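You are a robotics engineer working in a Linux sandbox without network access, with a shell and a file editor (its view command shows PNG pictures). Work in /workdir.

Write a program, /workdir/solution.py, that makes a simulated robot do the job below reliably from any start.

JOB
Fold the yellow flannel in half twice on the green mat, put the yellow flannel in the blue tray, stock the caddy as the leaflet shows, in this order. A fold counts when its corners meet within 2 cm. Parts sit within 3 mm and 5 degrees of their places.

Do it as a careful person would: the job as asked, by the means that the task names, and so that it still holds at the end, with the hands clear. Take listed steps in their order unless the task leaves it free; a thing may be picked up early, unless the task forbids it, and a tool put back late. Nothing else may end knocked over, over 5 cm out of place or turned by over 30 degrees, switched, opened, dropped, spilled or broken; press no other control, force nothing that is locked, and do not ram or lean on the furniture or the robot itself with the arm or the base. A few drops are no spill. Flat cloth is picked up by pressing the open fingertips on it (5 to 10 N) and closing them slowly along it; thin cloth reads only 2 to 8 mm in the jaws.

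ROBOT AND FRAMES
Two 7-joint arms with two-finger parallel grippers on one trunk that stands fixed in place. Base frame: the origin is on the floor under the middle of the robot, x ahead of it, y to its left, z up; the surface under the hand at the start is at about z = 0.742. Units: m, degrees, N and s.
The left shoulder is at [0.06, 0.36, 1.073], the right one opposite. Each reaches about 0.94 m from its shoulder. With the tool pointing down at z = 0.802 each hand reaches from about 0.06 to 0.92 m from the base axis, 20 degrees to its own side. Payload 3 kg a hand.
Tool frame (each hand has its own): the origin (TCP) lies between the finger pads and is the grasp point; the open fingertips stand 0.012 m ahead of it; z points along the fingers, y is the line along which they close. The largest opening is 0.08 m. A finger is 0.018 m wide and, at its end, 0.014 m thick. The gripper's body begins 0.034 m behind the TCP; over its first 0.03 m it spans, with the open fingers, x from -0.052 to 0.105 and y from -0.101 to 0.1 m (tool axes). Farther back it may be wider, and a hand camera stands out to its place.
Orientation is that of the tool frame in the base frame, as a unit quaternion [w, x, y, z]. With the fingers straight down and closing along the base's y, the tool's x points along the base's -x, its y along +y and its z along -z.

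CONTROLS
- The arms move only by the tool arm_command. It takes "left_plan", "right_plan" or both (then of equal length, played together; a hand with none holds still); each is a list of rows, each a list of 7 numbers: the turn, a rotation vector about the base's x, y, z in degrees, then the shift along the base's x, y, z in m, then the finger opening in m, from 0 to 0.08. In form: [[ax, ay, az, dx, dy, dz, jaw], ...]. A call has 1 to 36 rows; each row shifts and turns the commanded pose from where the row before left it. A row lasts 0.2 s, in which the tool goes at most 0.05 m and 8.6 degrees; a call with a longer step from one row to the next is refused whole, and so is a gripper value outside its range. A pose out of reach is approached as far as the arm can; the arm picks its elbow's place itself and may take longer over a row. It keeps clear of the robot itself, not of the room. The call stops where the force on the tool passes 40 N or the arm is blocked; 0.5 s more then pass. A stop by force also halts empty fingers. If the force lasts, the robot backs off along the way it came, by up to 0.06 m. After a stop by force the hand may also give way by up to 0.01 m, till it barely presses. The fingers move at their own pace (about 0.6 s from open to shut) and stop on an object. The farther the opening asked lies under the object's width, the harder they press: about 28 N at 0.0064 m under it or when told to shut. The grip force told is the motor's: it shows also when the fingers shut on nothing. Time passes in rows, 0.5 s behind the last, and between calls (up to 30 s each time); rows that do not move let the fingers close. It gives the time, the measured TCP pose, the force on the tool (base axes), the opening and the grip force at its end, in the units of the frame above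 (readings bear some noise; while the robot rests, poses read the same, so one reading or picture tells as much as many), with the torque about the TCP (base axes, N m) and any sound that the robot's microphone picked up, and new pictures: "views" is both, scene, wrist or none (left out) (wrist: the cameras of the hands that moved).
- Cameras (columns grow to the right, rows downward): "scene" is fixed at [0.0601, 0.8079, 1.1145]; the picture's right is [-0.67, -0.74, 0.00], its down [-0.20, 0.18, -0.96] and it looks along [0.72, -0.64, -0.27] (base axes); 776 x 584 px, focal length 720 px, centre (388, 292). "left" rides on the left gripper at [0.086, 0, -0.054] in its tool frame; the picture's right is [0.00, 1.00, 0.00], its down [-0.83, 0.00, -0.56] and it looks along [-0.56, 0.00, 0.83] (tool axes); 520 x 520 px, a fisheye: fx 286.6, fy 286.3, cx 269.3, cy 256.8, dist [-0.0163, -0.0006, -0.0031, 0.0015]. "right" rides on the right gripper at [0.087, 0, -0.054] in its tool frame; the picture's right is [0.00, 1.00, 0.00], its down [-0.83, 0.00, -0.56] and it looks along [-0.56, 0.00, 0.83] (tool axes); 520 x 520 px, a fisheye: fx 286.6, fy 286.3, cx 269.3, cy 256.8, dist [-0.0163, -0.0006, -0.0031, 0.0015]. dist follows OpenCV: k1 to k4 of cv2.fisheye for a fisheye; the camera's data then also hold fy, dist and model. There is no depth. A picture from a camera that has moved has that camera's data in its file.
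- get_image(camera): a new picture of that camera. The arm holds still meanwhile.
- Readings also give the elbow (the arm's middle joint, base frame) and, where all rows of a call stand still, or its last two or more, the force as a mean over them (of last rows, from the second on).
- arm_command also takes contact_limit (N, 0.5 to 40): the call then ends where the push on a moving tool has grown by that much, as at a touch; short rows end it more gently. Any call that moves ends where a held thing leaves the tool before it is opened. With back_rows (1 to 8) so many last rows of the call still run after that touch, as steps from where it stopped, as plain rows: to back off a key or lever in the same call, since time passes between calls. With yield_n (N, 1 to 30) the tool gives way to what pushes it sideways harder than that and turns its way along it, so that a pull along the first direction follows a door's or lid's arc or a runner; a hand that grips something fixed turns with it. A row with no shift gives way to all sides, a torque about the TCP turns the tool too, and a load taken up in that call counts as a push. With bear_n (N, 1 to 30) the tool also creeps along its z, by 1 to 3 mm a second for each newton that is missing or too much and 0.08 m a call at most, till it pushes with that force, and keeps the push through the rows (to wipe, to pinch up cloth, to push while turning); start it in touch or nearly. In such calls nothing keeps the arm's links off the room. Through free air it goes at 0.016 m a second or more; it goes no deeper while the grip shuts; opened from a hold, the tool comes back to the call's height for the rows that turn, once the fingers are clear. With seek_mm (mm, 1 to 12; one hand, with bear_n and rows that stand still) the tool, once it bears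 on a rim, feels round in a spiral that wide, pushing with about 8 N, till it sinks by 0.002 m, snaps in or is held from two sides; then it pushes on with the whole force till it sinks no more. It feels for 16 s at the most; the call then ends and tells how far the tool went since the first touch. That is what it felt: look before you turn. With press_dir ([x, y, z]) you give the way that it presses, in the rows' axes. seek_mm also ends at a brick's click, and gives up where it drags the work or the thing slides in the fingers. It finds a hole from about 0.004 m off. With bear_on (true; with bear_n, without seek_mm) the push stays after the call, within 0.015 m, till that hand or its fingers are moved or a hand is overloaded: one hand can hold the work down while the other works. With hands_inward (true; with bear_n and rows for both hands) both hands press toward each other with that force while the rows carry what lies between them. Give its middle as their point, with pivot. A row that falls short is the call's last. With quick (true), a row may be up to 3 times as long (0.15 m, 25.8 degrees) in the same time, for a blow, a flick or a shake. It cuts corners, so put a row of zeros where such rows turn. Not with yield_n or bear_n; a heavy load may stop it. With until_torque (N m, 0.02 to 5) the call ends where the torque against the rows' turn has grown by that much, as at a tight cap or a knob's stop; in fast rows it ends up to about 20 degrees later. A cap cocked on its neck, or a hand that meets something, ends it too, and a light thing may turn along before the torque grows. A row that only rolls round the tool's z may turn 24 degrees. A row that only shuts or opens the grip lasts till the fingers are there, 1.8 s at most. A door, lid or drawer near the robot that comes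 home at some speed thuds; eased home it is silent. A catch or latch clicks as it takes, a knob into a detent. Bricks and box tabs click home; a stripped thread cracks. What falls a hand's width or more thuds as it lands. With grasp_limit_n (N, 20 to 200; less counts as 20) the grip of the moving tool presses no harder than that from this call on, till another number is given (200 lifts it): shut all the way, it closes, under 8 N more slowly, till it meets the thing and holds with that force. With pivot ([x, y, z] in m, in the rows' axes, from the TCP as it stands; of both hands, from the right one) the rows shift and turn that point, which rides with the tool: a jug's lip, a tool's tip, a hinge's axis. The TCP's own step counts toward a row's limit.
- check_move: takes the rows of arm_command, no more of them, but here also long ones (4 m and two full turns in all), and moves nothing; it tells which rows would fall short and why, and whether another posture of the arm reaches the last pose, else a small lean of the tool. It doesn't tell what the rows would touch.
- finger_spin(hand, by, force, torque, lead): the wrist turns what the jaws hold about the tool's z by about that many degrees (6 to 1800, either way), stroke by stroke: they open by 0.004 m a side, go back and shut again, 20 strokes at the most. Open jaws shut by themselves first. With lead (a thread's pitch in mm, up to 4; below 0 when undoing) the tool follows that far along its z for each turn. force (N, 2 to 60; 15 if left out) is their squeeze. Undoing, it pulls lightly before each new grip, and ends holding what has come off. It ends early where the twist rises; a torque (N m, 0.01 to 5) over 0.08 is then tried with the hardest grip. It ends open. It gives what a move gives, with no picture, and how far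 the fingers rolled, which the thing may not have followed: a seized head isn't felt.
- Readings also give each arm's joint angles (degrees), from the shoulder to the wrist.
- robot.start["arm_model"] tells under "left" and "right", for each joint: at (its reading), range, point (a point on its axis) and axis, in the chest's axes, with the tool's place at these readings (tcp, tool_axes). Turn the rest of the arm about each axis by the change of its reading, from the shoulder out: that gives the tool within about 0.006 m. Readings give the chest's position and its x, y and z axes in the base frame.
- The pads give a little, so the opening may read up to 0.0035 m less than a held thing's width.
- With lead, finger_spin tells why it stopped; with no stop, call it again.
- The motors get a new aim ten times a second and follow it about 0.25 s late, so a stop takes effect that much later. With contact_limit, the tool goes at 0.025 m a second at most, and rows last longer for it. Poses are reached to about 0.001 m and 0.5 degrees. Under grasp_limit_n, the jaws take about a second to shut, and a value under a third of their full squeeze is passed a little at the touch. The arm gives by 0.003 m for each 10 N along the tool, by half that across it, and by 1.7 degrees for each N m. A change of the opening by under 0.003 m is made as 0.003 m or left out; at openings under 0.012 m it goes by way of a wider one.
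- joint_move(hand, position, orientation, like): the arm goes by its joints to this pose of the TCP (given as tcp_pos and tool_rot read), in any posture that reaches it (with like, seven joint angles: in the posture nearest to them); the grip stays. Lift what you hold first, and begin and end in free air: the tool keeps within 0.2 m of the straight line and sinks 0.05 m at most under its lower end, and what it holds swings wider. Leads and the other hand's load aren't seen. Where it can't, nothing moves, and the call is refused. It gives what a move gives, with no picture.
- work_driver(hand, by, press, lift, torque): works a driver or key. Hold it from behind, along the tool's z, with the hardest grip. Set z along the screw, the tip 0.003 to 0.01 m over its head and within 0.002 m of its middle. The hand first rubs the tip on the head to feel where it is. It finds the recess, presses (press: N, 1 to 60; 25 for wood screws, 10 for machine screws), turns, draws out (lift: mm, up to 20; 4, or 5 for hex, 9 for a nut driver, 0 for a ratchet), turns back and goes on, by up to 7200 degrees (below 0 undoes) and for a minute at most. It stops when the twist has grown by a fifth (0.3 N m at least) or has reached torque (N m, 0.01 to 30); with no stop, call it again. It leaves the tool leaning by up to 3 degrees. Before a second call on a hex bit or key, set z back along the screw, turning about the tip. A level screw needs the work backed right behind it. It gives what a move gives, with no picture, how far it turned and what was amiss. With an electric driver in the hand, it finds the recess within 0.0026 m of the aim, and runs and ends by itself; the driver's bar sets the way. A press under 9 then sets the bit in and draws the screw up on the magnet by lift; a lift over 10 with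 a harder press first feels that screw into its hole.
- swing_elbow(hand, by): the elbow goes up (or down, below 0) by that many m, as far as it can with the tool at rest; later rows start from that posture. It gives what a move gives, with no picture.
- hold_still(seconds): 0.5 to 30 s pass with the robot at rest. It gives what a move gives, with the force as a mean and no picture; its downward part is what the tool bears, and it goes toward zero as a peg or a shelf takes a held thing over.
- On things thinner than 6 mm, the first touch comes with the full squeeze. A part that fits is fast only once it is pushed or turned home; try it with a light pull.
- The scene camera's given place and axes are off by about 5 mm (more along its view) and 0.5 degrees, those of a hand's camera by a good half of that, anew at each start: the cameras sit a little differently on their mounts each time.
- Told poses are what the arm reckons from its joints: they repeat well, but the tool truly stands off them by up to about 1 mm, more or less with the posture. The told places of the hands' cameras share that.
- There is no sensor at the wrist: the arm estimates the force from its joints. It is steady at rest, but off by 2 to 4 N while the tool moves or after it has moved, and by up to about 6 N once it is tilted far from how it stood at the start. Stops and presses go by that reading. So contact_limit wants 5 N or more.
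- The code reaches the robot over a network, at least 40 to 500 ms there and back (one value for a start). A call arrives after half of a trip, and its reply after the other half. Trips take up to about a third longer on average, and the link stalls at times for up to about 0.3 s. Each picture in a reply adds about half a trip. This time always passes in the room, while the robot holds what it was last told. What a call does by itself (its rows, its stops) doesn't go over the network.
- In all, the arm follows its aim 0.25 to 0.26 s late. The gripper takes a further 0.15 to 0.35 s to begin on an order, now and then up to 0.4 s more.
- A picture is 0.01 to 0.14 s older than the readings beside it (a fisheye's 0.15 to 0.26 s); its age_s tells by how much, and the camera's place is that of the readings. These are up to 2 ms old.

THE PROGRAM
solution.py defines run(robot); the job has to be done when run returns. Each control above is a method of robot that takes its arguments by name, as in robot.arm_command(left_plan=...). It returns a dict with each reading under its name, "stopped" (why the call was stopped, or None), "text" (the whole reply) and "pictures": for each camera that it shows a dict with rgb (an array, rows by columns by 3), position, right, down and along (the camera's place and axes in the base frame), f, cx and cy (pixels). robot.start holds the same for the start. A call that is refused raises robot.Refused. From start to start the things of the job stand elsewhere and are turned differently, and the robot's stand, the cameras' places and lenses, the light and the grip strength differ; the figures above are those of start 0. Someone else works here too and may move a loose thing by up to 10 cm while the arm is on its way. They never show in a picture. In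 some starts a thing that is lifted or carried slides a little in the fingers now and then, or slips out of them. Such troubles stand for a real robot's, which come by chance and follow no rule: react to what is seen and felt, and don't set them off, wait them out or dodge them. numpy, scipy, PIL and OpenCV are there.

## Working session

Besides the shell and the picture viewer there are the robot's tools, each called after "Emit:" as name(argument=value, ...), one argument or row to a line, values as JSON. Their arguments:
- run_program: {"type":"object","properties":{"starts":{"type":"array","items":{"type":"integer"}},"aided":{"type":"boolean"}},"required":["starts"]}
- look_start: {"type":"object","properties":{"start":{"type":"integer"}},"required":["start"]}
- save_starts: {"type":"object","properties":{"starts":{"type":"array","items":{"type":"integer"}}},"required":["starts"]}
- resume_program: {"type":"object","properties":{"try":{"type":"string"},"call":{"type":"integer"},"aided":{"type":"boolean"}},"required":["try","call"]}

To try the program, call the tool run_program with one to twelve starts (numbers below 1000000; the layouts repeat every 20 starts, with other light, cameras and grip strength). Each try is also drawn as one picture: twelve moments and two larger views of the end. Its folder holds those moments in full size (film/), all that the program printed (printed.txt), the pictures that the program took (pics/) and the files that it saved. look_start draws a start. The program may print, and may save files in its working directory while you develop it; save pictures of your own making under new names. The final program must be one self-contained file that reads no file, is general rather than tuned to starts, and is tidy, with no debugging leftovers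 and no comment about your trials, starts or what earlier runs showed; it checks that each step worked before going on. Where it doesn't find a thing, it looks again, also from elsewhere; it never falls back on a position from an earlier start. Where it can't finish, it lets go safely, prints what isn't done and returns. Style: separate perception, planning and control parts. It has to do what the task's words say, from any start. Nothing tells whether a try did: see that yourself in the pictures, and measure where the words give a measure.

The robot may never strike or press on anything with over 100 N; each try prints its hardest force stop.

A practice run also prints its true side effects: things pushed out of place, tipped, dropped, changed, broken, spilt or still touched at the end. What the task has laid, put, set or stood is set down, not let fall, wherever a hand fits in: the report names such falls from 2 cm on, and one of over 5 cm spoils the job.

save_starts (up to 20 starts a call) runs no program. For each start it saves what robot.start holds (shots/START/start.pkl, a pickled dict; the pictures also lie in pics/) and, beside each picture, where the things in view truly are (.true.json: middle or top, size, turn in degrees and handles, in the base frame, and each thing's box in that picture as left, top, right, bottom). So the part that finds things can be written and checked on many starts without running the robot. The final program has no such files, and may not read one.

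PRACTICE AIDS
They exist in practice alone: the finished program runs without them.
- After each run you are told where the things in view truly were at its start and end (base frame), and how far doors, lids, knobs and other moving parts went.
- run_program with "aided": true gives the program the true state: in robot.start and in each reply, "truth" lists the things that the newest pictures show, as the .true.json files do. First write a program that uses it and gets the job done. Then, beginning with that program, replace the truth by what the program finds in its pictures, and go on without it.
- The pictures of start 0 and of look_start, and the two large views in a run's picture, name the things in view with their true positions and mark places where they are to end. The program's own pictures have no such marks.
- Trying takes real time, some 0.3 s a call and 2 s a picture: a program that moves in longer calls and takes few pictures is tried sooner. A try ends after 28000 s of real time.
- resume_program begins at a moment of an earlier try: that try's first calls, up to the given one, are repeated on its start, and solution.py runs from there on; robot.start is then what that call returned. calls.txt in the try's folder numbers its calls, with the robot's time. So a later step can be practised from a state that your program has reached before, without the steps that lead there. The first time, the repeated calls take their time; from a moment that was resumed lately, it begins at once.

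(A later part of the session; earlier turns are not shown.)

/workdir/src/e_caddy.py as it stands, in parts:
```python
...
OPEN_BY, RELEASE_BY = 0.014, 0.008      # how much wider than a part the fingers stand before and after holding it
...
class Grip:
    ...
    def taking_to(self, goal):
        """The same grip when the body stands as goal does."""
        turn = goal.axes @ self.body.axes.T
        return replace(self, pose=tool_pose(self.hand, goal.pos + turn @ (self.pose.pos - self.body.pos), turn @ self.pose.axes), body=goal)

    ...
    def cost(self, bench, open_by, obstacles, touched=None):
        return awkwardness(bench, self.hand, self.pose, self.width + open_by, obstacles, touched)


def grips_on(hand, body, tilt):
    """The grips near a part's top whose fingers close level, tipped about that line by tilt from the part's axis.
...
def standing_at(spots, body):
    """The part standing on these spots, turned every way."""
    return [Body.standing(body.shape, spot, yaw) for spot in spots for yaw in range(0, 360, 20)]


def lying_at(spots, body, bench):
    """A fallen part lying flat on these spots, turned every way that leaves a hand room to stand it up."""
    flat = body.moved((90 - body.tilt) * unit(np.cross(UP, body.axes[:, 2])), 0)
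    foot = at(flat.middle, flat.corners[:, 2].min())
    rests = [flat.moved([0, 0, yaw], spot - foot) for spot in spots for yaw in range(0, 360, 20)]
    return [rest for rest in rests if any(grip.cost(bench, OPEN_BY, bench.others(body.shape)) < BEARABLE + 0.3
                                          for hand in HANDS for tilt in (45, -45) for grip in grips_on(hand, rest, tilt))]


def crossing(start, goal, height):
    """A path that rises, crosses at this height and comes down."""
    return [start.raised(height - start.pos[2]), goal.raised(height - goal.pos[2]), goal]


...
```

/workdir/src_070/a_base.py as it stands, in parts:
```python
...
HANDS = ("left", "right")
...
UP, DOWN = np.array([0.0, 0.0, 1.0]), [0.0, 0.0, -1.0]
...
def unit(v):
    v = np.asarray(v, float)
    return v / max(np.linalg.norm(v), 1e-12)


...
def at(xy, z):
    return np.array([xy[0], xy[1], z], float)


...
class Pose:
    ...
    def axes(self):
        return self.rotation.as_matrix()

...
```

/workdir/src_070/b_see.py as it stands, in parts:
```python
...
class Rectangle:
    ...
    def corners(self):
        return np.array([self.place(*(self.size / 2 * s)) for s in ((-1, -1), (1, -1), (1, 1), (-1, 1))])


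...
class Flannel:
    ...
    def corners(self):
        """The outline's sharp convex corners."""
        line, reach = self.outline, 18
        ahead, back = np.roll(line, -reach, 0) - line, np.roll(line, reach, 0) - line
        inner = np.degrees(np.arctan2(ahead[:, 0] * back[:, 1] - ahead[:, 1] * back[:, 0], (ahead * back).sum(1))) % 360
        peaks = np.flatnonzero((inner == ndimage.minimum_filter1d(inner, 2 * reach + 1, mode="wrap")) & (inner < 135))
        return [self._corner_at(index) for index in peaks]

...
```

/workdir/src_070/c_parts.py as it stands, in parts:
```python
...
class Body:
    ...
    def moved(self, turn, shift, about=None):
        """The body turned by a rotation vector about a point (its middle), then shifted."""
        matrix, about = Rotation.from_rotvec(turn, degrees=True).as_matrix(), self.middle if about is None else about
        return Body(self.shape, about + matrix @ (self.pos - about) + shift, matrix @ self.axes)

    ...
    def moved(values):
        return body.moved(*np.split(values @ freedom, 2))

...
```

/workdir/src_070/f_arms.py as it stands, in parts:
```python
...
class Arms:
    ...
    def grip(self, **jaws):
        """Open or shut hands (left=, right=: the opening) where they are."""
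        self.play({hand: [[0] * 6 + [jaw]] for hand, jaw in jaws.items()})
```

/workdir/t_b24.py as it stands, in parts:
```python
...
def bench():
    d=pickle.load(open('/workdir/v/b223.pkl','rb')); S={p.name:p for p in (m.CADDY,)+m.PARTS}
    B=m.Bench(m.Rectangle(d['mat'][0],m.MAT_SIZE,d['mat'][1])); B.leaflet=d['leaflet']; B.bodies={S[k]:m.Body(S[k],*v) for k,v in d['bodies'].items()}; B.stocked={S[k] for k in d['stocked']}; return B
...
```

```bash
cd /workdir; cat t_b25.py; echo ------; cat t_b26.py; echo -----; cat t_b24.py; echo ----; cat harness.py; echo ---; cat build.py
```

```text
from t_b20 import *
import time,collections
def ways(B,b):
    sp=m.free_spots(B,b,B.mat.middle[1]); t=time.time()
    if m.transfers(B,b,m.standing_at(sp,b)): return 'stand',time.time()-t
    W=m.transfers(B,b,m.lying_at(sp,b,B),grips=m.grips_as_it_lies); t=time.time()-t
    if not W: return 'none',t
    c=W[0][2].body; B.enter(c)
    return ('lay' if W[0][1].width<0.05 else 'ends')+('' if m.transfers(B,c,m.standing_at(m.free_spots(B,c,B.mat.middle[1]),c)) else ' STUCK'),t
def job(k):
    r=np.random.default_rng(k); B=bench(k%20); c=B.bodies[m.CADDY]; B.bodies.setdefault(m.BOTTLE,m.Body.standing(m.BOTTLE,(0.6,0.55,0.74)))
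    if not m.can_be_stocked(B,c,list(m.PARTS),m.BEARABLE): c=m.caddy_shift(B)[0][-1]
    j=r.integers(6); part=m.PARTS[j]; src=B.bodies[part].pos[:2]; B.bodies={}; B.stocked=set(m.PARTS[:j]); B.enter(c); seat=B.place_of(part).pos[:2]
    for _ in range(1000):
        p=seat+r.uniform(0,1)*(src-seat)+r.normal(0,0.03,2); R=list(m.ways_to_rest(part,p,B.floor(p,m.CADDY),90)); b=R[r.integers(len(R))]
        if 0<b.gap_to(c) and B.has(p): break
    return (part.name,round(float(b.gap_to(c)),3),*ways(B,b),k)
if __name__=='__main__':
    import t_b24; B=t_b24.bench(); m0=m; m=t_b24.m; print(ways(B,B.bodies[m.BOTTLE])); m=m0
    R=Pool(2).map(job,range(120))
    print(collections.Counter((x[0][-3:],x[2]) for x in R)); print([x for x in R if x[2] not in('stand','lay','ends')]); print(max(x[3] for x in R))
------
from t_b20 import *
exec(open('t_plan2.py').read().split('for s,name')[0].replace('from ds import *',''))
import t_b25
def dbg(B,b):
    sp=m.free_spots(B,b,B.mat.middle[1]); W=m.transfers(B,b,m.lying_at(sp,b,B),grips=m.grips_as_it_lies)
    print(b.shape.name,b.middle.round(3),b.axes[:,2].round(2),'caddy',B.bodies[m.CADDY].pos.round(3),round(B.bodies[m.CADDY].yaw),len(m.lying_at(sp,b,B)),np.round(sp,2).tolist())
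    if W:
        c=W[0][2].body; B.enter(c); ob=B.others(c.shape); print('  laid',c.middle.round(3),c.axes[:,2].round(2)); sp=m.free_spots(B,c,B.mat.middle[1]); print('  spots',np.round(sp,3).tolist())
        for h in m.HANDS:
            for t in (45,-45):
                for g in m.grips_on(h,c,t):
                    if g.cost(B,m.OPEN_BY,ob)<9:
                        P=[g.taking_to(x) for x in m.standing_at(sp,c)]; q=max(P,key=lambda q:m.room_for(B,h,q.pose,g.width+0.008,ob)-m.stretch(h,q.pose)/100)
                        print('   ',h,t,round(g.cost(B,m.OPEN_BY,ob),2),min(p.cost(B,m.RELEASE_BY,ob) for p in P),parts(B,q,ob,0.008))
    return 'x',0
t_b25.ways=dbg
for k in (30,49,74,114,27,35,113,111): t_b25.job(k)
-----
import harness,glob,pickle,numpy as np,cv2,sys,time
from cam import loadpic
m=harness.load(); m.note=lambda *a:None
exec(open('t_plan2.py').read().split('for s,name')[0].replace('from ds import *',''))
D='runs/070_start223/pics/'
def load():
    F={h:[f for f in sorted(glob.glob(D+f'0*_{h}.png')) if '000_' not in f] for h in m.HANDS}
    views={h:[m.View(loadpic(f)) for f in F[h][:3]] for h in m.HANDS}
    mo,mat=m.calibrate(views,m.find_mat(views['right'][0]))
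    B=m.Bench(mat); V=lambda *n:[m.View(loadpic(D+f'{k:03d}_left.png')).remounted(mo['left']) for k in n]
    B.survey(V(236,239),(m.CADDY,)+m.PARTS,B.LIKELY); B.survey(V(282,285),(m.CADDY,)+m.PARTS,B.LIKELY)
    print(B.survey(V(344,347),(m.CADDY,)+m.PARTS,B.LIKELY))
    pickle.dump(dict(mat=(mat.middle,mat.yaw),leaflet=B.leaflet,stocked=[s.name for s in B.stocked],bodies={k.name:(b.pos,b.axes) for k,b in B.bodies.items()}),open('v/b223.pkl','wb'))
def bench():
    d=pickle.load(open('/workdir/v/b223.pkl','rb')); S={p.name:p for p in (m.CADDY,)+m.PARTS}
    B=m.Bench(m.Rectangle(d['mat'][0],m.MAT_SIZE,d['mat'][1])); B.leaflet=d['leaflet']; B.bodies={S[k]:m.Body(S[k],*v) for k,v in d['bodies'].items()}; B.stocked={S[k] for k in d['stocked']}; return B
if __name__=='__main__':
    load(); B=bench()
    for b in B.bodies.values(): print(b.shape.name,b.middle.round(3),b.axes[:,2].round(2),b.shape in B.stocked)
    b=B.bodies[m.BOTTLE]; ob=B.others(m.BOTTLE)
    for t in m.TILTS:
        for h in m.HANDS:
            for g in m.grips_on(h,b,t):
                if t>0: print(h,t,round(g.cost(B,m.OPEN_BY,ob),2),g.pose.pos.round(3),parts(B,g,ob,m.OPEN_BY))
    print(m.transfers(B,b,list(m.free_stands(B,b,B.mat.middle[1])))[:1])
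----
"""Development wrapper: logs every call and keeps the flannel's views."""
import glob, time, builtins, traceback, numpy as np, cv2, types, sys, pickle, json
from PIL import Image
def log(*a):
    with open('log.txt','a') as f: builtins.print(*[np.round(x,4).tolist() if isinstance(x,(np.ndarray,float)) else x for x in a],file=f)
def build():
    return ''.join(open(f).read() for f in sorted(glob.glob('/workdir/src/*.py')))
def load():
    m=types.ModuleType('sol'); sys.modules['sol']=m; m.note=log
    src=build(); open('sol_used.py','w').write(src) if 'runs' in __import__('os').getcwd() else None
    import linecache; linecache.cache['sol.py']=(len(src),None,src.splitlines(True),'sol.py')
    exec(compile(src,'sol.py','exec'),m.__dict__); return m
def thing(o,name):
    for t in o.get('truth') or []:
        if t['name']==name: return t
def roll(q):
    w,x,y,z=np.array(q)/np.linalg.norm(q); return round(float(np.degrees(2*(y*z+w*x))),2)
class Proxy:
    def __init__(s,r): s._r=r; s.start=r.start; s.Refused=r.Refused; s.n=0; s.last=r.start; s.read=r.start; s.pic=None
    def __getattr__(s,name):
        def f(**kw):
            t=time.time(); s.n+=1
            fr=[x.name for x in traceback.extract_stack() if x.filename=='sol.py' and x.name not in('play','run','<lambda>')]
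            try: o=getattr(s._r,name)(**kw)
            except Exception as e: log(f'[{s.n}] {name} REFUSED',e,kw); raise
            s.last=o
            if 'left_tcp_pos' in o: s.read=o
            ex={k:v for k,v in kw.items() if not k.endswith('_plan')}
            for c,p in o.get('pictures',{}).items():
                Image.fromarray(p['rgb']).save(f'c{s.n:03d}_{c}.png')
                json.dump({**{k:(v.tolist() if hasattr(v,'tolist') else v) for k,v in p.items() if k!='rgb'},'truth':o.get('truth'),'pose':{k:v for k,v in getattr(s,'read',{}).items() if k.startswith(c+'_')}},open(f'c{s.n:03d}_{c}.json','w'))
            fl=thing(o,'yellow flannel') if name=='get_image' else None
            log(f"[{s.n}] {'>'.join(fr[-3:])} t={o.get('clock','')} r={time.time()-t:.0f}",ex or '',('STOP '+o['stopped'][:90]) if o.get('stopped') else '',
                *[f"{h[0]}:{o[h+'_tcp_pos']} F{o[h+'_ft_force']} T{o[h+'_torque']} w{o[h+'_gripper_width']} g{o[h+'_gripper_force']} r{roll(o[h+'_tool_rot'])}" for h in('left','right') if h+'_plan' in kw and h+'_tcp_pos' in o],
                *( [fl['own_corners'],fl['lies_open']] if fl else []),*[v for k,v in o.items() if 'sound' in k or 'heard' in k])
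            return o
        return f
def draw(m,f,truth,label):
    i=np.clip(f.plan.image,0,255).astype(np.uint8).copy(); P=lambda p: tuple(int(round(v)) for v in ((np.array(p[:2])-f.plan.low)/f.plan.step)[::-1])
    for p in f.outline[::3]: cv2.circle(i,P(p),0,(0,0,255),-1)
    for c in f.corners(): cv2.circle(i,P(c.tip),5,(255,255,255) if c.square else (0,0,0),1)
    i=i[::-1,::-1].copy(); H,W=i.shape[:2]
    if truth:
        for k,c in enumerate(truth['own_corners']):
            q=P(c); q=(W-1-q[0],H-1-q[1]); cv2.circle(i,q,3,(255,0,255),-1); cv2.putText(i,f'{k}z{int((c[2]-0.742)*1000)}',q,0,0.6,(255,255,255),1)
    return i[90:-70,90:-130]
def setup(robot):
    m=load(); p=Proxy(robot); init=m.Flannel.__init__
    def wrapped(self,*a,**k):
        init(self,*a,**k); Image.fromarray(draw(m,self,thing(p.last,'yellow flannel'),'')).save(f'top{p.n:03d}.png')
    m.Flannel.__init__=wrapped
    return m,p
def run(robot,f=None):
    m,p=setup(robot)
    try: (f or (lambda m,p:m.run(p)))(m,p)
    except Exception as e:
        log(traceback.format_exc()); print('EXC',repr(e)[:200],'at call',p.n)
def variant(n):
    import os
    for k in range(n):
        try: os.mkdir(f'/workdir/v/lock{k}'); log('variant',k,time.strftime('%X')); return k
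        except FileExistsError: pass
    return 0

def resumed(m,p,run):
    """Arms and Folder as they were in an earlier try, with its calibration."""
    import os
    from cam import loadpic
    A=m.Arms(p); cache=f'/workdir/runs/{run}/cal.pkl'
    if not os.path.exists(cache):
        views={h:[m.View(loadpic(f)) for f in sorted(glob.glob(f'/workdir/runs/{run}/c0*_{h}.png'))[:3]] for h in m.HANDS}
        mounts,mat=m.calibrate(views,m.find_mat(views['right'][0])); pickle.dump((mounts,mat.middle,mat.yaw),open(cache,'wb'))
    A.mounts,c,yaw=pickle.load(open(cache,'rb'))
    return A,m.Folder(A,m.Rectangle(c,m.MAT_SIZE,yaw))

def whole(minutes,again=()):
    """The whole job; the flannel is given up after so many real minutes. At the starts in again it is once taken out of the tray."""
    def f(m,p):
        import os
        t0=time.time(); start=int(os.getcwd().split('start')[-1]) if 'start' in os.getcwd() else -1
        heap,fold,tray,stock=m.Folder.lay_from_heap,m.Folder.fold_and_stow,m.Folder.lay_in_tray,m.Stocker.stock; once=[start in again]
        def heap2(s,*a):
            if time.time()-t0>60*minutes: raise TimeoutError
            return heap(s,*a)
        def fold2(s):
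            try: fold(s); log('STAGE cloth done',round((time.time()-t0)/60))
            except TimeoutError: log('STAGE cloth TIMEOUT')
        def tray2(s,*a):
            tray(s,*a)
            if once[0]: once[0]=False; raise m.Trouble('forced')
        def stock2(s): stock(s); log('STAGE caddy done',round((time.time()-t0)/60))
        m.Folder.lay_from_heap,m.Folder.fold_and_stow,m.Folder.lay_in_tray,m.Stocker.stock=heap2,fold2,tray2,stock2
        m.run(p)
    return f


def cloth(minutes):
    """The flannel's job over and over, for so many real minutes."""
    def f(m,p):
        t0=time.time(); heap,again,tray=m.Folder.lay_from_heap,m.Folder.lay_again,m.Folder.lay_in_tray
        def heap2(s,*a):
            if time.time()-t0>60*minutes: raise TimeoutError
            return heap(s,*a)
        def again2(s,*a):
            if time.time()-t0>60*(minutes+6): raise TimeoutError
            return again(s,*a)
        def tray2(s,*a):
            tray(s,*a); log('STAGE done',round((time.time()-t0)/60))
            if time.time()-t0<60*(minutes-12): raise m.Trouble('forced')
        m.Folder.lay_from_heap,m.Folder.lay_again,m.Folder.lay_in_tray=heap2,again2,tray2
        A=m.Arms(p); mat=m.locate_mat(A); m.Stocker(A,mat).clear_mat()
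        try: m.Folder(A,mat).fold_and_stow()
        except TimeoutError: log('STAGE timeout')
    return f


def caddy(tight=()):
    """The caddy alone. At the layouts in tight it has to go back after a small shift too."""
    def f(m,p):
        import os
        start=int(os.getcwd().split('start')[-1]) if 'start' in os.getcwd() else -1
        if start%20 in tight: m.FREE_SHIFT,m.FREE_TURN=0.02,12
        back=m.Stocker.slide_caddy_back
        def back2(s):
            c=s.bench.bodies[m.CADDY]; log('STAGE back',c.pos,c.yaw,'home',s.home.pos,s.home.yaw)
            try: back(s)
            except m.Trouble as e: log('STAGE back trouble',e); raise
        m.Stocker.slide_caddy_back=back2
        A=m.Arms(p); S=m.Stocker(A,m.locate_mat(A))
        try: S.stock()
        finally:
            c=S.bench.bodies[m.CADDY]; print('caddy',c.pos.round(3),round(c.yaw),'home',S.home and (S.home.pos.round(3),round(S.home.yaw)))
            for h in m.HANDS: A.park(h)
    return f
---
"""Make the self-contained program out of src/."""
import glob,re,sys,ast
parts=[open(f).read().strip('\n') for f in sorted(glob.glob('/workdir/src/*.py'))]
text='\n\n\n'.join(parts)+'\n'
text=''.join(l for l in text.splitlines(True) if not l.lstrip().startswith('note('))
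ast.parse(text); assert 'note(' not in re.sub(r'note_\w+\(','',text)
open(sys.argv[1] if len(sys.argv)>1 else '/workdir/solution.py','w').write(text); print(len(text.splitlines()),'lines')
```

```bash
cd /workdir; cat src/a_base.py src/f_arms.py src/z_run.py
```

```text
"""Fold the flannel twice on the mat, lay it in the tray, then stock the polishing caddy.

The file has four parts: geometry, perception, planning and control; run() is at the end.
Lengths are in metres, angles in degrees, all places in the robot's base frame.
"""
import contextlib
import copy
import itertools
from dataclasses import dataclass, field, replace
from functools import cached_property, lru_cache

import cv2
import numpy as np
from scipy import ndimage, optimize, spatial
from scipy.spatial.transform import Rotation

# ======================================================================================
# Geometry
# ======================================================================================

HANDS = ("left", "right")
SHOULDER = {"left": np.array([0.06, 0.36, 1.073]), "right": np.array([0.06, -0.36, 1.073])}
WRIST_BEHIND, WRIST_ASIDE = 0.207, 0.088    # the wrist's centre as seen from the TCP
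EASY_STRETCH, FULL_STRETCH = 0.700, 0.713   # shoulder to wrist: with room to spare, and at most
TIP_AHEAD, FINGER_HALF_WIDTH, JAW_MAX = 0.012, 0.009, 0.08
FINGERS_DOWN = Rotation.from_matrix(np.diag([-1.0, 1.0, -1.0]))
MAT_Z, BENCH_Z = 0.742, 0.740
UP, DOWN = np.array([0.0, 0.0, 1.0]), [0.0, 0.0, -1.0]


class Trouble(Exception):
    """A step did not work out; the message says how."""


def unit(v):
    v = np.asarray(v, float)
    return v / max(np.linalg.norm(v), 1e-12)


def heading(angle):
    return np.array([np.cos(np.radians(angle)), np.sin(np.radians(angle))])


def angle_of(v):
    return float(np.degrees(np.arctan2(v[1], v[0])))


def wrap(angle, period=360.0):
    return (angle + period / 2) % period - period / 2


def left_of(v):
    return np.array([-v[1], v[0]])


def at(xy, z):
    return np.array([xy[0], xy[1], z], float)


def turn2d(angle):
    return np.column_stack([heading(angle), left_of(heading(angle))])


@dataclass(frozen=True, eq=False)
class Pose:
    """A hand's pose: turned by yaw about the vertical, then leant so that the fingers point
    along the level vector lean, by as many degrees as it is long. At yaw 0 the fingers close
    along y and the camera is on the robot's side. Yaw is not wrapped: it follows the wrist."""
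    pos: np.ndarray
    yaw: float = 0.0
    lean: np.ndarray = field(default_factory=lambda: np.zeros(2))

    @cached_property
    def rotation(self):
        leaning = Rotation.from_rotvec([self.lean[1], -self.lean[0], 0], degrees=True)
        return leaning * Rotation.from_euler("z", self.yaw, degrees=True) * FINGERS_DOWN

    @cached_property
    def axes(self):
        return self.rotation.as_matrix()

    @staticmethod
    def from_rotation(pos, rotation, near_yaw):
        fingers = rotation.as_matrix()[:, 2]
        lean = unit(fingers[:2]) * np.degrees(np.arccos(np.clip(-fingers[2], -1, 1)))
        rest = rotation.as_matrix().T @ Pose(pos, 0.0, lean).axes
        yaw = np.degrees(np.arctan2(rest[1, 0], rest[0, 0]))
        return Pose(np.asarray(pos, float), near_yaw + wrap(yaw - near_yaw), lean)

    def shifted(self, by):
        return replace(self, pos=self.pos + by)

    def raised(self, by):
        return self.shifted(by * UP)

    def blend(self, other, share):
        return Pose(self.pos + share * (other.pos - self.pos), self.yaw + share * (other.yaw - self.yaw),
                    self.lean + share * (other.lean - self.lean))


def bearing(hand, pos):
    """The direction from the hand's shoulder to a place."""
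    return angle_of(np.asarray(pos)[:2] - SHOULDER[hand][:2])


def wrist_centre(hand, pose):
    """Where the arm's wrist is for this pose, with the elbow up."""
    fingers = pose.axes[:, 2]
    flange = pose.pos - WRIST_BEHIND * fingers
    span = SHOULDER[hand] - flange
    return flange + WRIST_ASIDE * unit(span - (span @ fingers) * fingers)


def stretch(hand, pose):
    """How far from the shoulder the wrist must be for this pose."""
    return np.linalg.norm(wrist_centre(hand, pose) - SHOULDER[hand])


def eased(hand, pose, most=60):
    """The pose, leant further away from the shoulder just as far as the arm's reach asks."""
    away = heading(bearing(hand, pose.pos))
    for tilt in range(0, most + 1, 2):
        leant = replace(pose, lean=pose.lean + tilt * away)
        if stretch(hand, leant) < EASY_STRETCH + 0.005:
            break
    return leant


def reaching(hand, pos, yaw=0.0, most=60):
    """The most upright pose that the arm reaches at pos."""
    return eased(hand, Pose(np.asarray(pos, float), yaw), most)


# ======================================================================================
# Control: moving the hands
# ======================================================================================

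PARKED = {"left": Pose(np.array([0.48, 0.45, 1.03])), "right": Pose(np.array([0.48, -0.4, 1.03]))}
TRAVEL_Z = BENCH_Z + 0.18


class Arms:
    """Straight moves of one or both hands, their grips and their cameras."""

    ROWS, MOST_TURN = 36, 8.0

    def __init__(self, robot):
        self.robot = robot
        self.reading = robot.start
        self.jaw = {hand: 0.0 if self.squeeze(hand) > 8 else JAW_MAX for hand in HANDS}
        self.mounts = {hand: np.zeros(6) for hand in HANDS}

    def pose(self, hand):
        pos = np.array(self.reading[hand + "_tcp_pos"], float)
        w, x, y, z = self.reading[hand + "_tool_rot"]
        roll = self.reading[hand + "_joint angles"][6] * (1 if hand == "left" else -1)
        return Pose.from_rotation(pos, Rotation.from_quat([x, y, z, w]), bearing(hand, pos) + roll)

    def width(self, hand):
        return float(self.reading[hand + "_gripper_width"])

    def squeeze(self, hand):
        return float(self.reading[hand + "_gripper_force"])

    def force(self, hand):
        return np.array(self.reading.get(hand + "_mean force", self.reading[hand + "_ft_force"]), float)

    def torque(self, hand):
        return np.array(self.reading[hand + "_torque"], float)

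    def look(self, hand):
        """A picture from a hand's camera, taken once the arm has settled."""
        self.wait(0.5)
        view = View(self.robot.get_image(camera=hand)["pictures"][hand]).remounted(self.mounts[hand])
        pose = self.pose(hand)
        for finger in fingers_at(round(self.width(hand), 3), 0.0015).solids:
            view.cover(pose.pos + finger.corners @ pose.axes.T)
        return view

    def wait(self, seconds):
        self.reading = self.robot.hold_still(seconds=seconds)

    def play(self, rows, **options):
        """Send rows (hand -> list); returns why the call was stopped, or None."""
        plans = {hand + "_plan": [[float(v) for v in row] for row in plan] for hand, plan in rows.items()}
        try:
            self.reading = self.robot.arm_command(**plans, **options)
        except self.robot.Refused as refusal:
            raise Trouble(f"a move was refused: {refusal}") from refusal
        self.jaw.update({hand: float(plan[-1][6]) for hand, plan in rows.items()})
        return self.reading["stopped"]

    def row(self, hand, start, goal):
        return [*(goal.rotation * start.rotation.inv()).as_rotvec(degrees=True), *(goal.pos - start.pos), self.jaw[hand]]

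    def rows_along(self, paths, speed):
        """Rows that take the hands through their waypoints in step, at this speed in m/s."""
        now = {hand: self.pose(hand) for hand in paths}
        rows = {hand: [] for hand in paths}
        for goals in zip(*paths.values()):
            legs = {hand: (now[hand], goal) for hand, goal in zip(paths, goals)}
            count = max(max(np.linalg.norm(b.pos - a.pos) / (0.2 * speed),
                            np.hypot(b.yaw - a.yaw, 1.2 * np.linalg.norm(b.lean - a.lean)) / self.MOST_TURN)
                        for a, b in legs.values())
            count = max(1, int(np.ceil(count)))
            for hand, (a, b) in legs.items():
                poses = [a.blend(b, k / count) for k in range(count + 1)]
                rows[hand] += [self.row(hand, p, q) for p, q in zip(poses, poses[1:])]
                now[hand] = b
        return rows

    def head_for(self, speed=0.22, **paths):
        """Move hands (left=, right=: a pose or a list of as many); returns why they did not arrive, or None."""
        paths = {hand: path if isinstance(path, list) else [path] for hand, path in paths.items()}
        for _ in range(2):
            rows = self.rows_along(paths, speed)
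            for first in range(0, len(next(iter(rows.values()))), self.ROWS):
                stopped = self.play({hand: plan[first:first + self.ROWS] for hand, plan in rows.items()})
                if stopped:
                    return stopped
            paths = {hand: path[-1:] for hand, path in paths.items()}
            short = {hand: np.linalg.norm(self.pose(hand).pos - path[0].pos) for hand, path in paths.items()}
            hand = max(short, key=short.get)
            if short[hand] < 0.012:
                return None
            if short[hand] > 0.04 or np.linalg.norm(self.force(hand)) > 7:
                break
        return f"the {hand} hand fell short of {np.round(paths[hand][0].pos, 3)}"

    def move(self, speed=0.22, **paths):
        """As head_for, where the hands have to arrive."""
        hindrance = self.head_for(speed, **paths)
        if hindrance:
            raise Trouble(hindrance)

    def way_to(self, hand, goal):
        """A path that stays above all that stands on the bench."""
        start = self.pose(hand)
        return [start.raised(max(TRAVEL_Z - start.pos[2], 0)), goal.raised(max(TRAVEL_Z - goal.pos[2], 0)), goal]

    def park(self, hand):
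        """Take a hand up and out to its side; returns why it did not arrive, or None."""
        if np.linalg.norm(self.pose(hand).pos - PARKED[hand].pos) < 0.02:
            return None
        return self.head_for(**{hand: [eased(hand, pose) for pose in self.way_to(hand, PARKED[hand])]}) or self.unwind(hand)

    def unwind(self, hand):
        """Bring an arm whose shoulder has wound round back to its plain posture; the hand must be in free air."""
        angles, pose = self.reading[hand + "_joint angles"], self.pose(hand)
        if abs(angles[2]) > 35:
            way, swing, upper = 1 if hand == "right" else -1, bearing(hand, pose.pos), 0.85 * (127 - angles[3])
            plain = [way * swing, upper, 0, angles[3], 0, 180 - angles[3] - upper, way * (swing - pose.yaw)]
            with contextlib.suppress(self.robot.Refused):
                self.reading = self.robot.joint_move(hand=hand, position=self.reading[hand + "_tcp_pos"],
                                                     orientation=self.reading[hand + "_tool_rot"], like=[float(v) for v in plain])
            note("unwind", hand, np.round(angles), np.round(self.reading[hand + "_joint angles"]))

    def possible(self, **paths):
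        """Whether the arms can follow these paths (as for move) without falling short."""
        plans = {}
        for hand, path in paths.items():
            poses = [self.pose(hand)] + (path if isinstance(path, list) else [path])
            steps = [a.blend(b, share) for a, b in zip(poses, poses[1:]) for share in (0, 0.5)] + poses[-1:]
            plans[hand + "_plan"] = [[float(v) for v in self.row(hand, p, q)] for p, q in zip(steps, steps[1:])]
        try:
            verdict = self.robot.check_move(**plans)["text"]
        except self.robot.Refused:
            return False
        note("check", verdict[:150]) if "fall short" in verdict else None
        return "fall short" not in verdict

    def first_possible(self, choices):
        """The first of some sets of paths (hand -> path) that the arms can follow."""
        for paths in choices:
            if self.possible(**paths):
                return paths
        raise Trouble("the arms find no way")

    def press(self, hands, force, rows):
        """Bear down with the hands where they are."""
        self.play({hand: [[0] * 6 + [self.jaw[hand]]] * rows for hand in hands}, bear_n=force, press_dir=DOWN)

    def grip(self, **jaws):
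        """Open or shut hands (left=, right=: the opening) where they are."""
        self.play({hand: [[0] * 6 + [jaw]] for hand, jaw in jaws.items()})



# ======================================================================================
# The job
# ======================================================================================

def locate_mat(arms):
    """Find the mat and, by looking at it from several sides, how the hands' cameras sit."""
    for y, z in ((-0.08, 1.06), (-0.25, 1.1), (0.05, 1.1), (-0.12, 1.18)):
        arms.move(left=Pose(np.array([0.48, 0.44 + y, 1.03])), right=Pose(np.array([0.62, y, z])))
        views = {"right": [arms.look("right")], "left": []}
        mat = find_mat(views["right"][0])
        if mat is not None:
            break
    else:
        raise Trouble("the mat is nowhere to be seen")
    x, y = mat.middle
    for hand, place, yaw in (("right", (x - 0.05, y - 0.06, 0.92), 80), ("right", (x - 0.14, y - 0.12, 0.86), 0),
                             ("left", (0.62, y + 0.08, 1.05), 0), ("left", (x - 0.05, y + 0.10, 0.92), -90),
                             ("left", (x - 0.14, y + 0.12, 0.88), 0)):
        aside = {"right": Pose(np.array([0.55, y - 0.32, 0.98]))} if hand == "left" else {}
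        arms.head_for(**{hand: reaching(hand, place, yaw)}, **aside)
        views[hand].append(arms.look(hand))
    arms.mounts, mat = calibrate(views, mat)
    return mat


def run(robot):
    """Do the job's steps in their order; a step that gives up has let go of what it held."""
    arms = Arms(robot)
    to_do = ["folding the flannel twice and laying it in the tray", "stocking the caddy", "leaving the stocked caddy where it stood"]
    try:
        mat = locate_mat(arms)
        stocker = Stocker(arms, mat)
        stocker.clear_mat()
        Folder(arms, mat).fold_and_stow()
        to_do.pop(0)
        stocker.stock()
        to_do.pop(0)
        stocker.return_caddy()
        to_do.pop(0)
    except Trouble as trouble:
        print(f"Giving up, as {trouble}.")
    for hand in HANDS:
        arms.park(hand)
    print("Not done: " + "; ".join(to_do) + "." if to_do else "The flannel lies folded in the tray and the caddy is stocked.")
```

```bash
cd /workdir; python3 - <<'E'
p='src/e_caddy.py'; s=open(p).read()
old=s[s.index('def lying_at'):s.index('def crossing')]
new='''def lying_at(spots, body, bench):
    """A fallen part lying flat on these spots, turned every way from which a hand can stand it up."""
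    flat = body.moved((90 - body.tilt) * unit(np.cross(UP, body.axes[:, 2])), 0)
    foot, others, rests = at(flat.middle, flat.corners[:, 2].min()), bench.others(body.shape), []
    for spot, yaw in itertools.product(spots, range(0, 360, 20)):
        rest = flat.moved([0, 0, yaw], spot - foot)
        picks = [grip for hand in HANDS for tilt in (45, -45) for grip in grips_on(hand, rest, tilt) if grip.cost(bench, OPEN_BY, others) < 1.55]
        if any(pick.taking_to(goal).cost(bench, RELEASE_BY, others) < 1.55 for pick in picks for goal in standing_at([spot], rest)):
            rests.append(rest)
    return rests


'''
open(p,'w').write(s.replace(old,new))
E
time OMP_NUM_THREADS=1 python3 t_b25.py; nproc
```

```text
('lay', 0.46720004081726074)
Counter({('bar', 'stand'): 58, ('bob', 'none'): 20, ('tle', 'stand'): 14, ('bob', 'stand'): 14, ('bar', 'none'): 7, ('tle', 'none'): 4, ('bar', 'ends'): 3})
[('white bar', 0.026, 'none', 0.6315474510192871, 8), ('white bar', 0.026, 'none', 1.3442349433898926, 10), ('grey bob', 0.012, 'none', 0.4013199806213379, 14), ('red bar', 0.002, 'none', 0.5593576431274414, 19), ('grey bob', 0.015, 'none', 0.35025477409362793, 27), ('blue bar', 0.03, 'none', 1.2878479957580566, 29), ('grey bob', 0.014, 'none', 0.5234615802764893, 30), ('grey bob', 0.03, 'none', 0.4516291618347168, 34), ('grey bob', 0.009, 'none', 0.4059567451477051, 35), ('bottle', 0.002, 'none', 0.3975858688354492, 36), ('grey bob', 0.008, 'none', 0.49201345443725586, 42), ('grey bob', 0.007, 'none', 0.37676477432250977, 47), ('grey bob', 0.03, 'none', 0.5309352874755859, 49), ('bottle', 0.006, 'none', 0.3513212203979492, 51), ('orange bob', 0.011, 'none', 0.5196318626403809, 54), ('grey bob', 0.001, 'none', 0.46887850761413574, 57), ('white bar', 0.03, 'none', 0.6118035316467285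, 59), ('orange bob', 0.013, 'none', 0.5087094306945801, 65), ('orange bob', 0.012, 'none', 0.6333451271057129, 74), ('grey bob', 0.012, 'none', 0.462155818939209, 77), ('blue bar', 0.007, 'none', 0.6758847236633301, 80), ('grey bob', 0.007, 'none', 0.48386454582214355, 81), ('bottle', 0.005, 'none', 0.4161398410797119, 92), ('grey bob', 0.001, 'none', 0.4564669132232666, 107), ('bottle', 0.024, 'none', 0.34224843978881836, 111), ('orange bob', 0.03, 'none', 0.7512836456298828, 112), ('orange bob', 0.015, 'none', 0.44559311866760254, 113), ('grey bob', 0.015, 'none', 0.4163966178894043, 114), ('red bar', 0.008, 'none', 0.746774435043335, 115), ('orange bob', 0.005, 'none', 0.6590182781219482, 116), ('grey bob', 0.013, 'none', 0.4326469898223877, 117)]
1.3442349433898926
2
real	1m9.227s
user	2m15.027s
sys	0m0.139s
```

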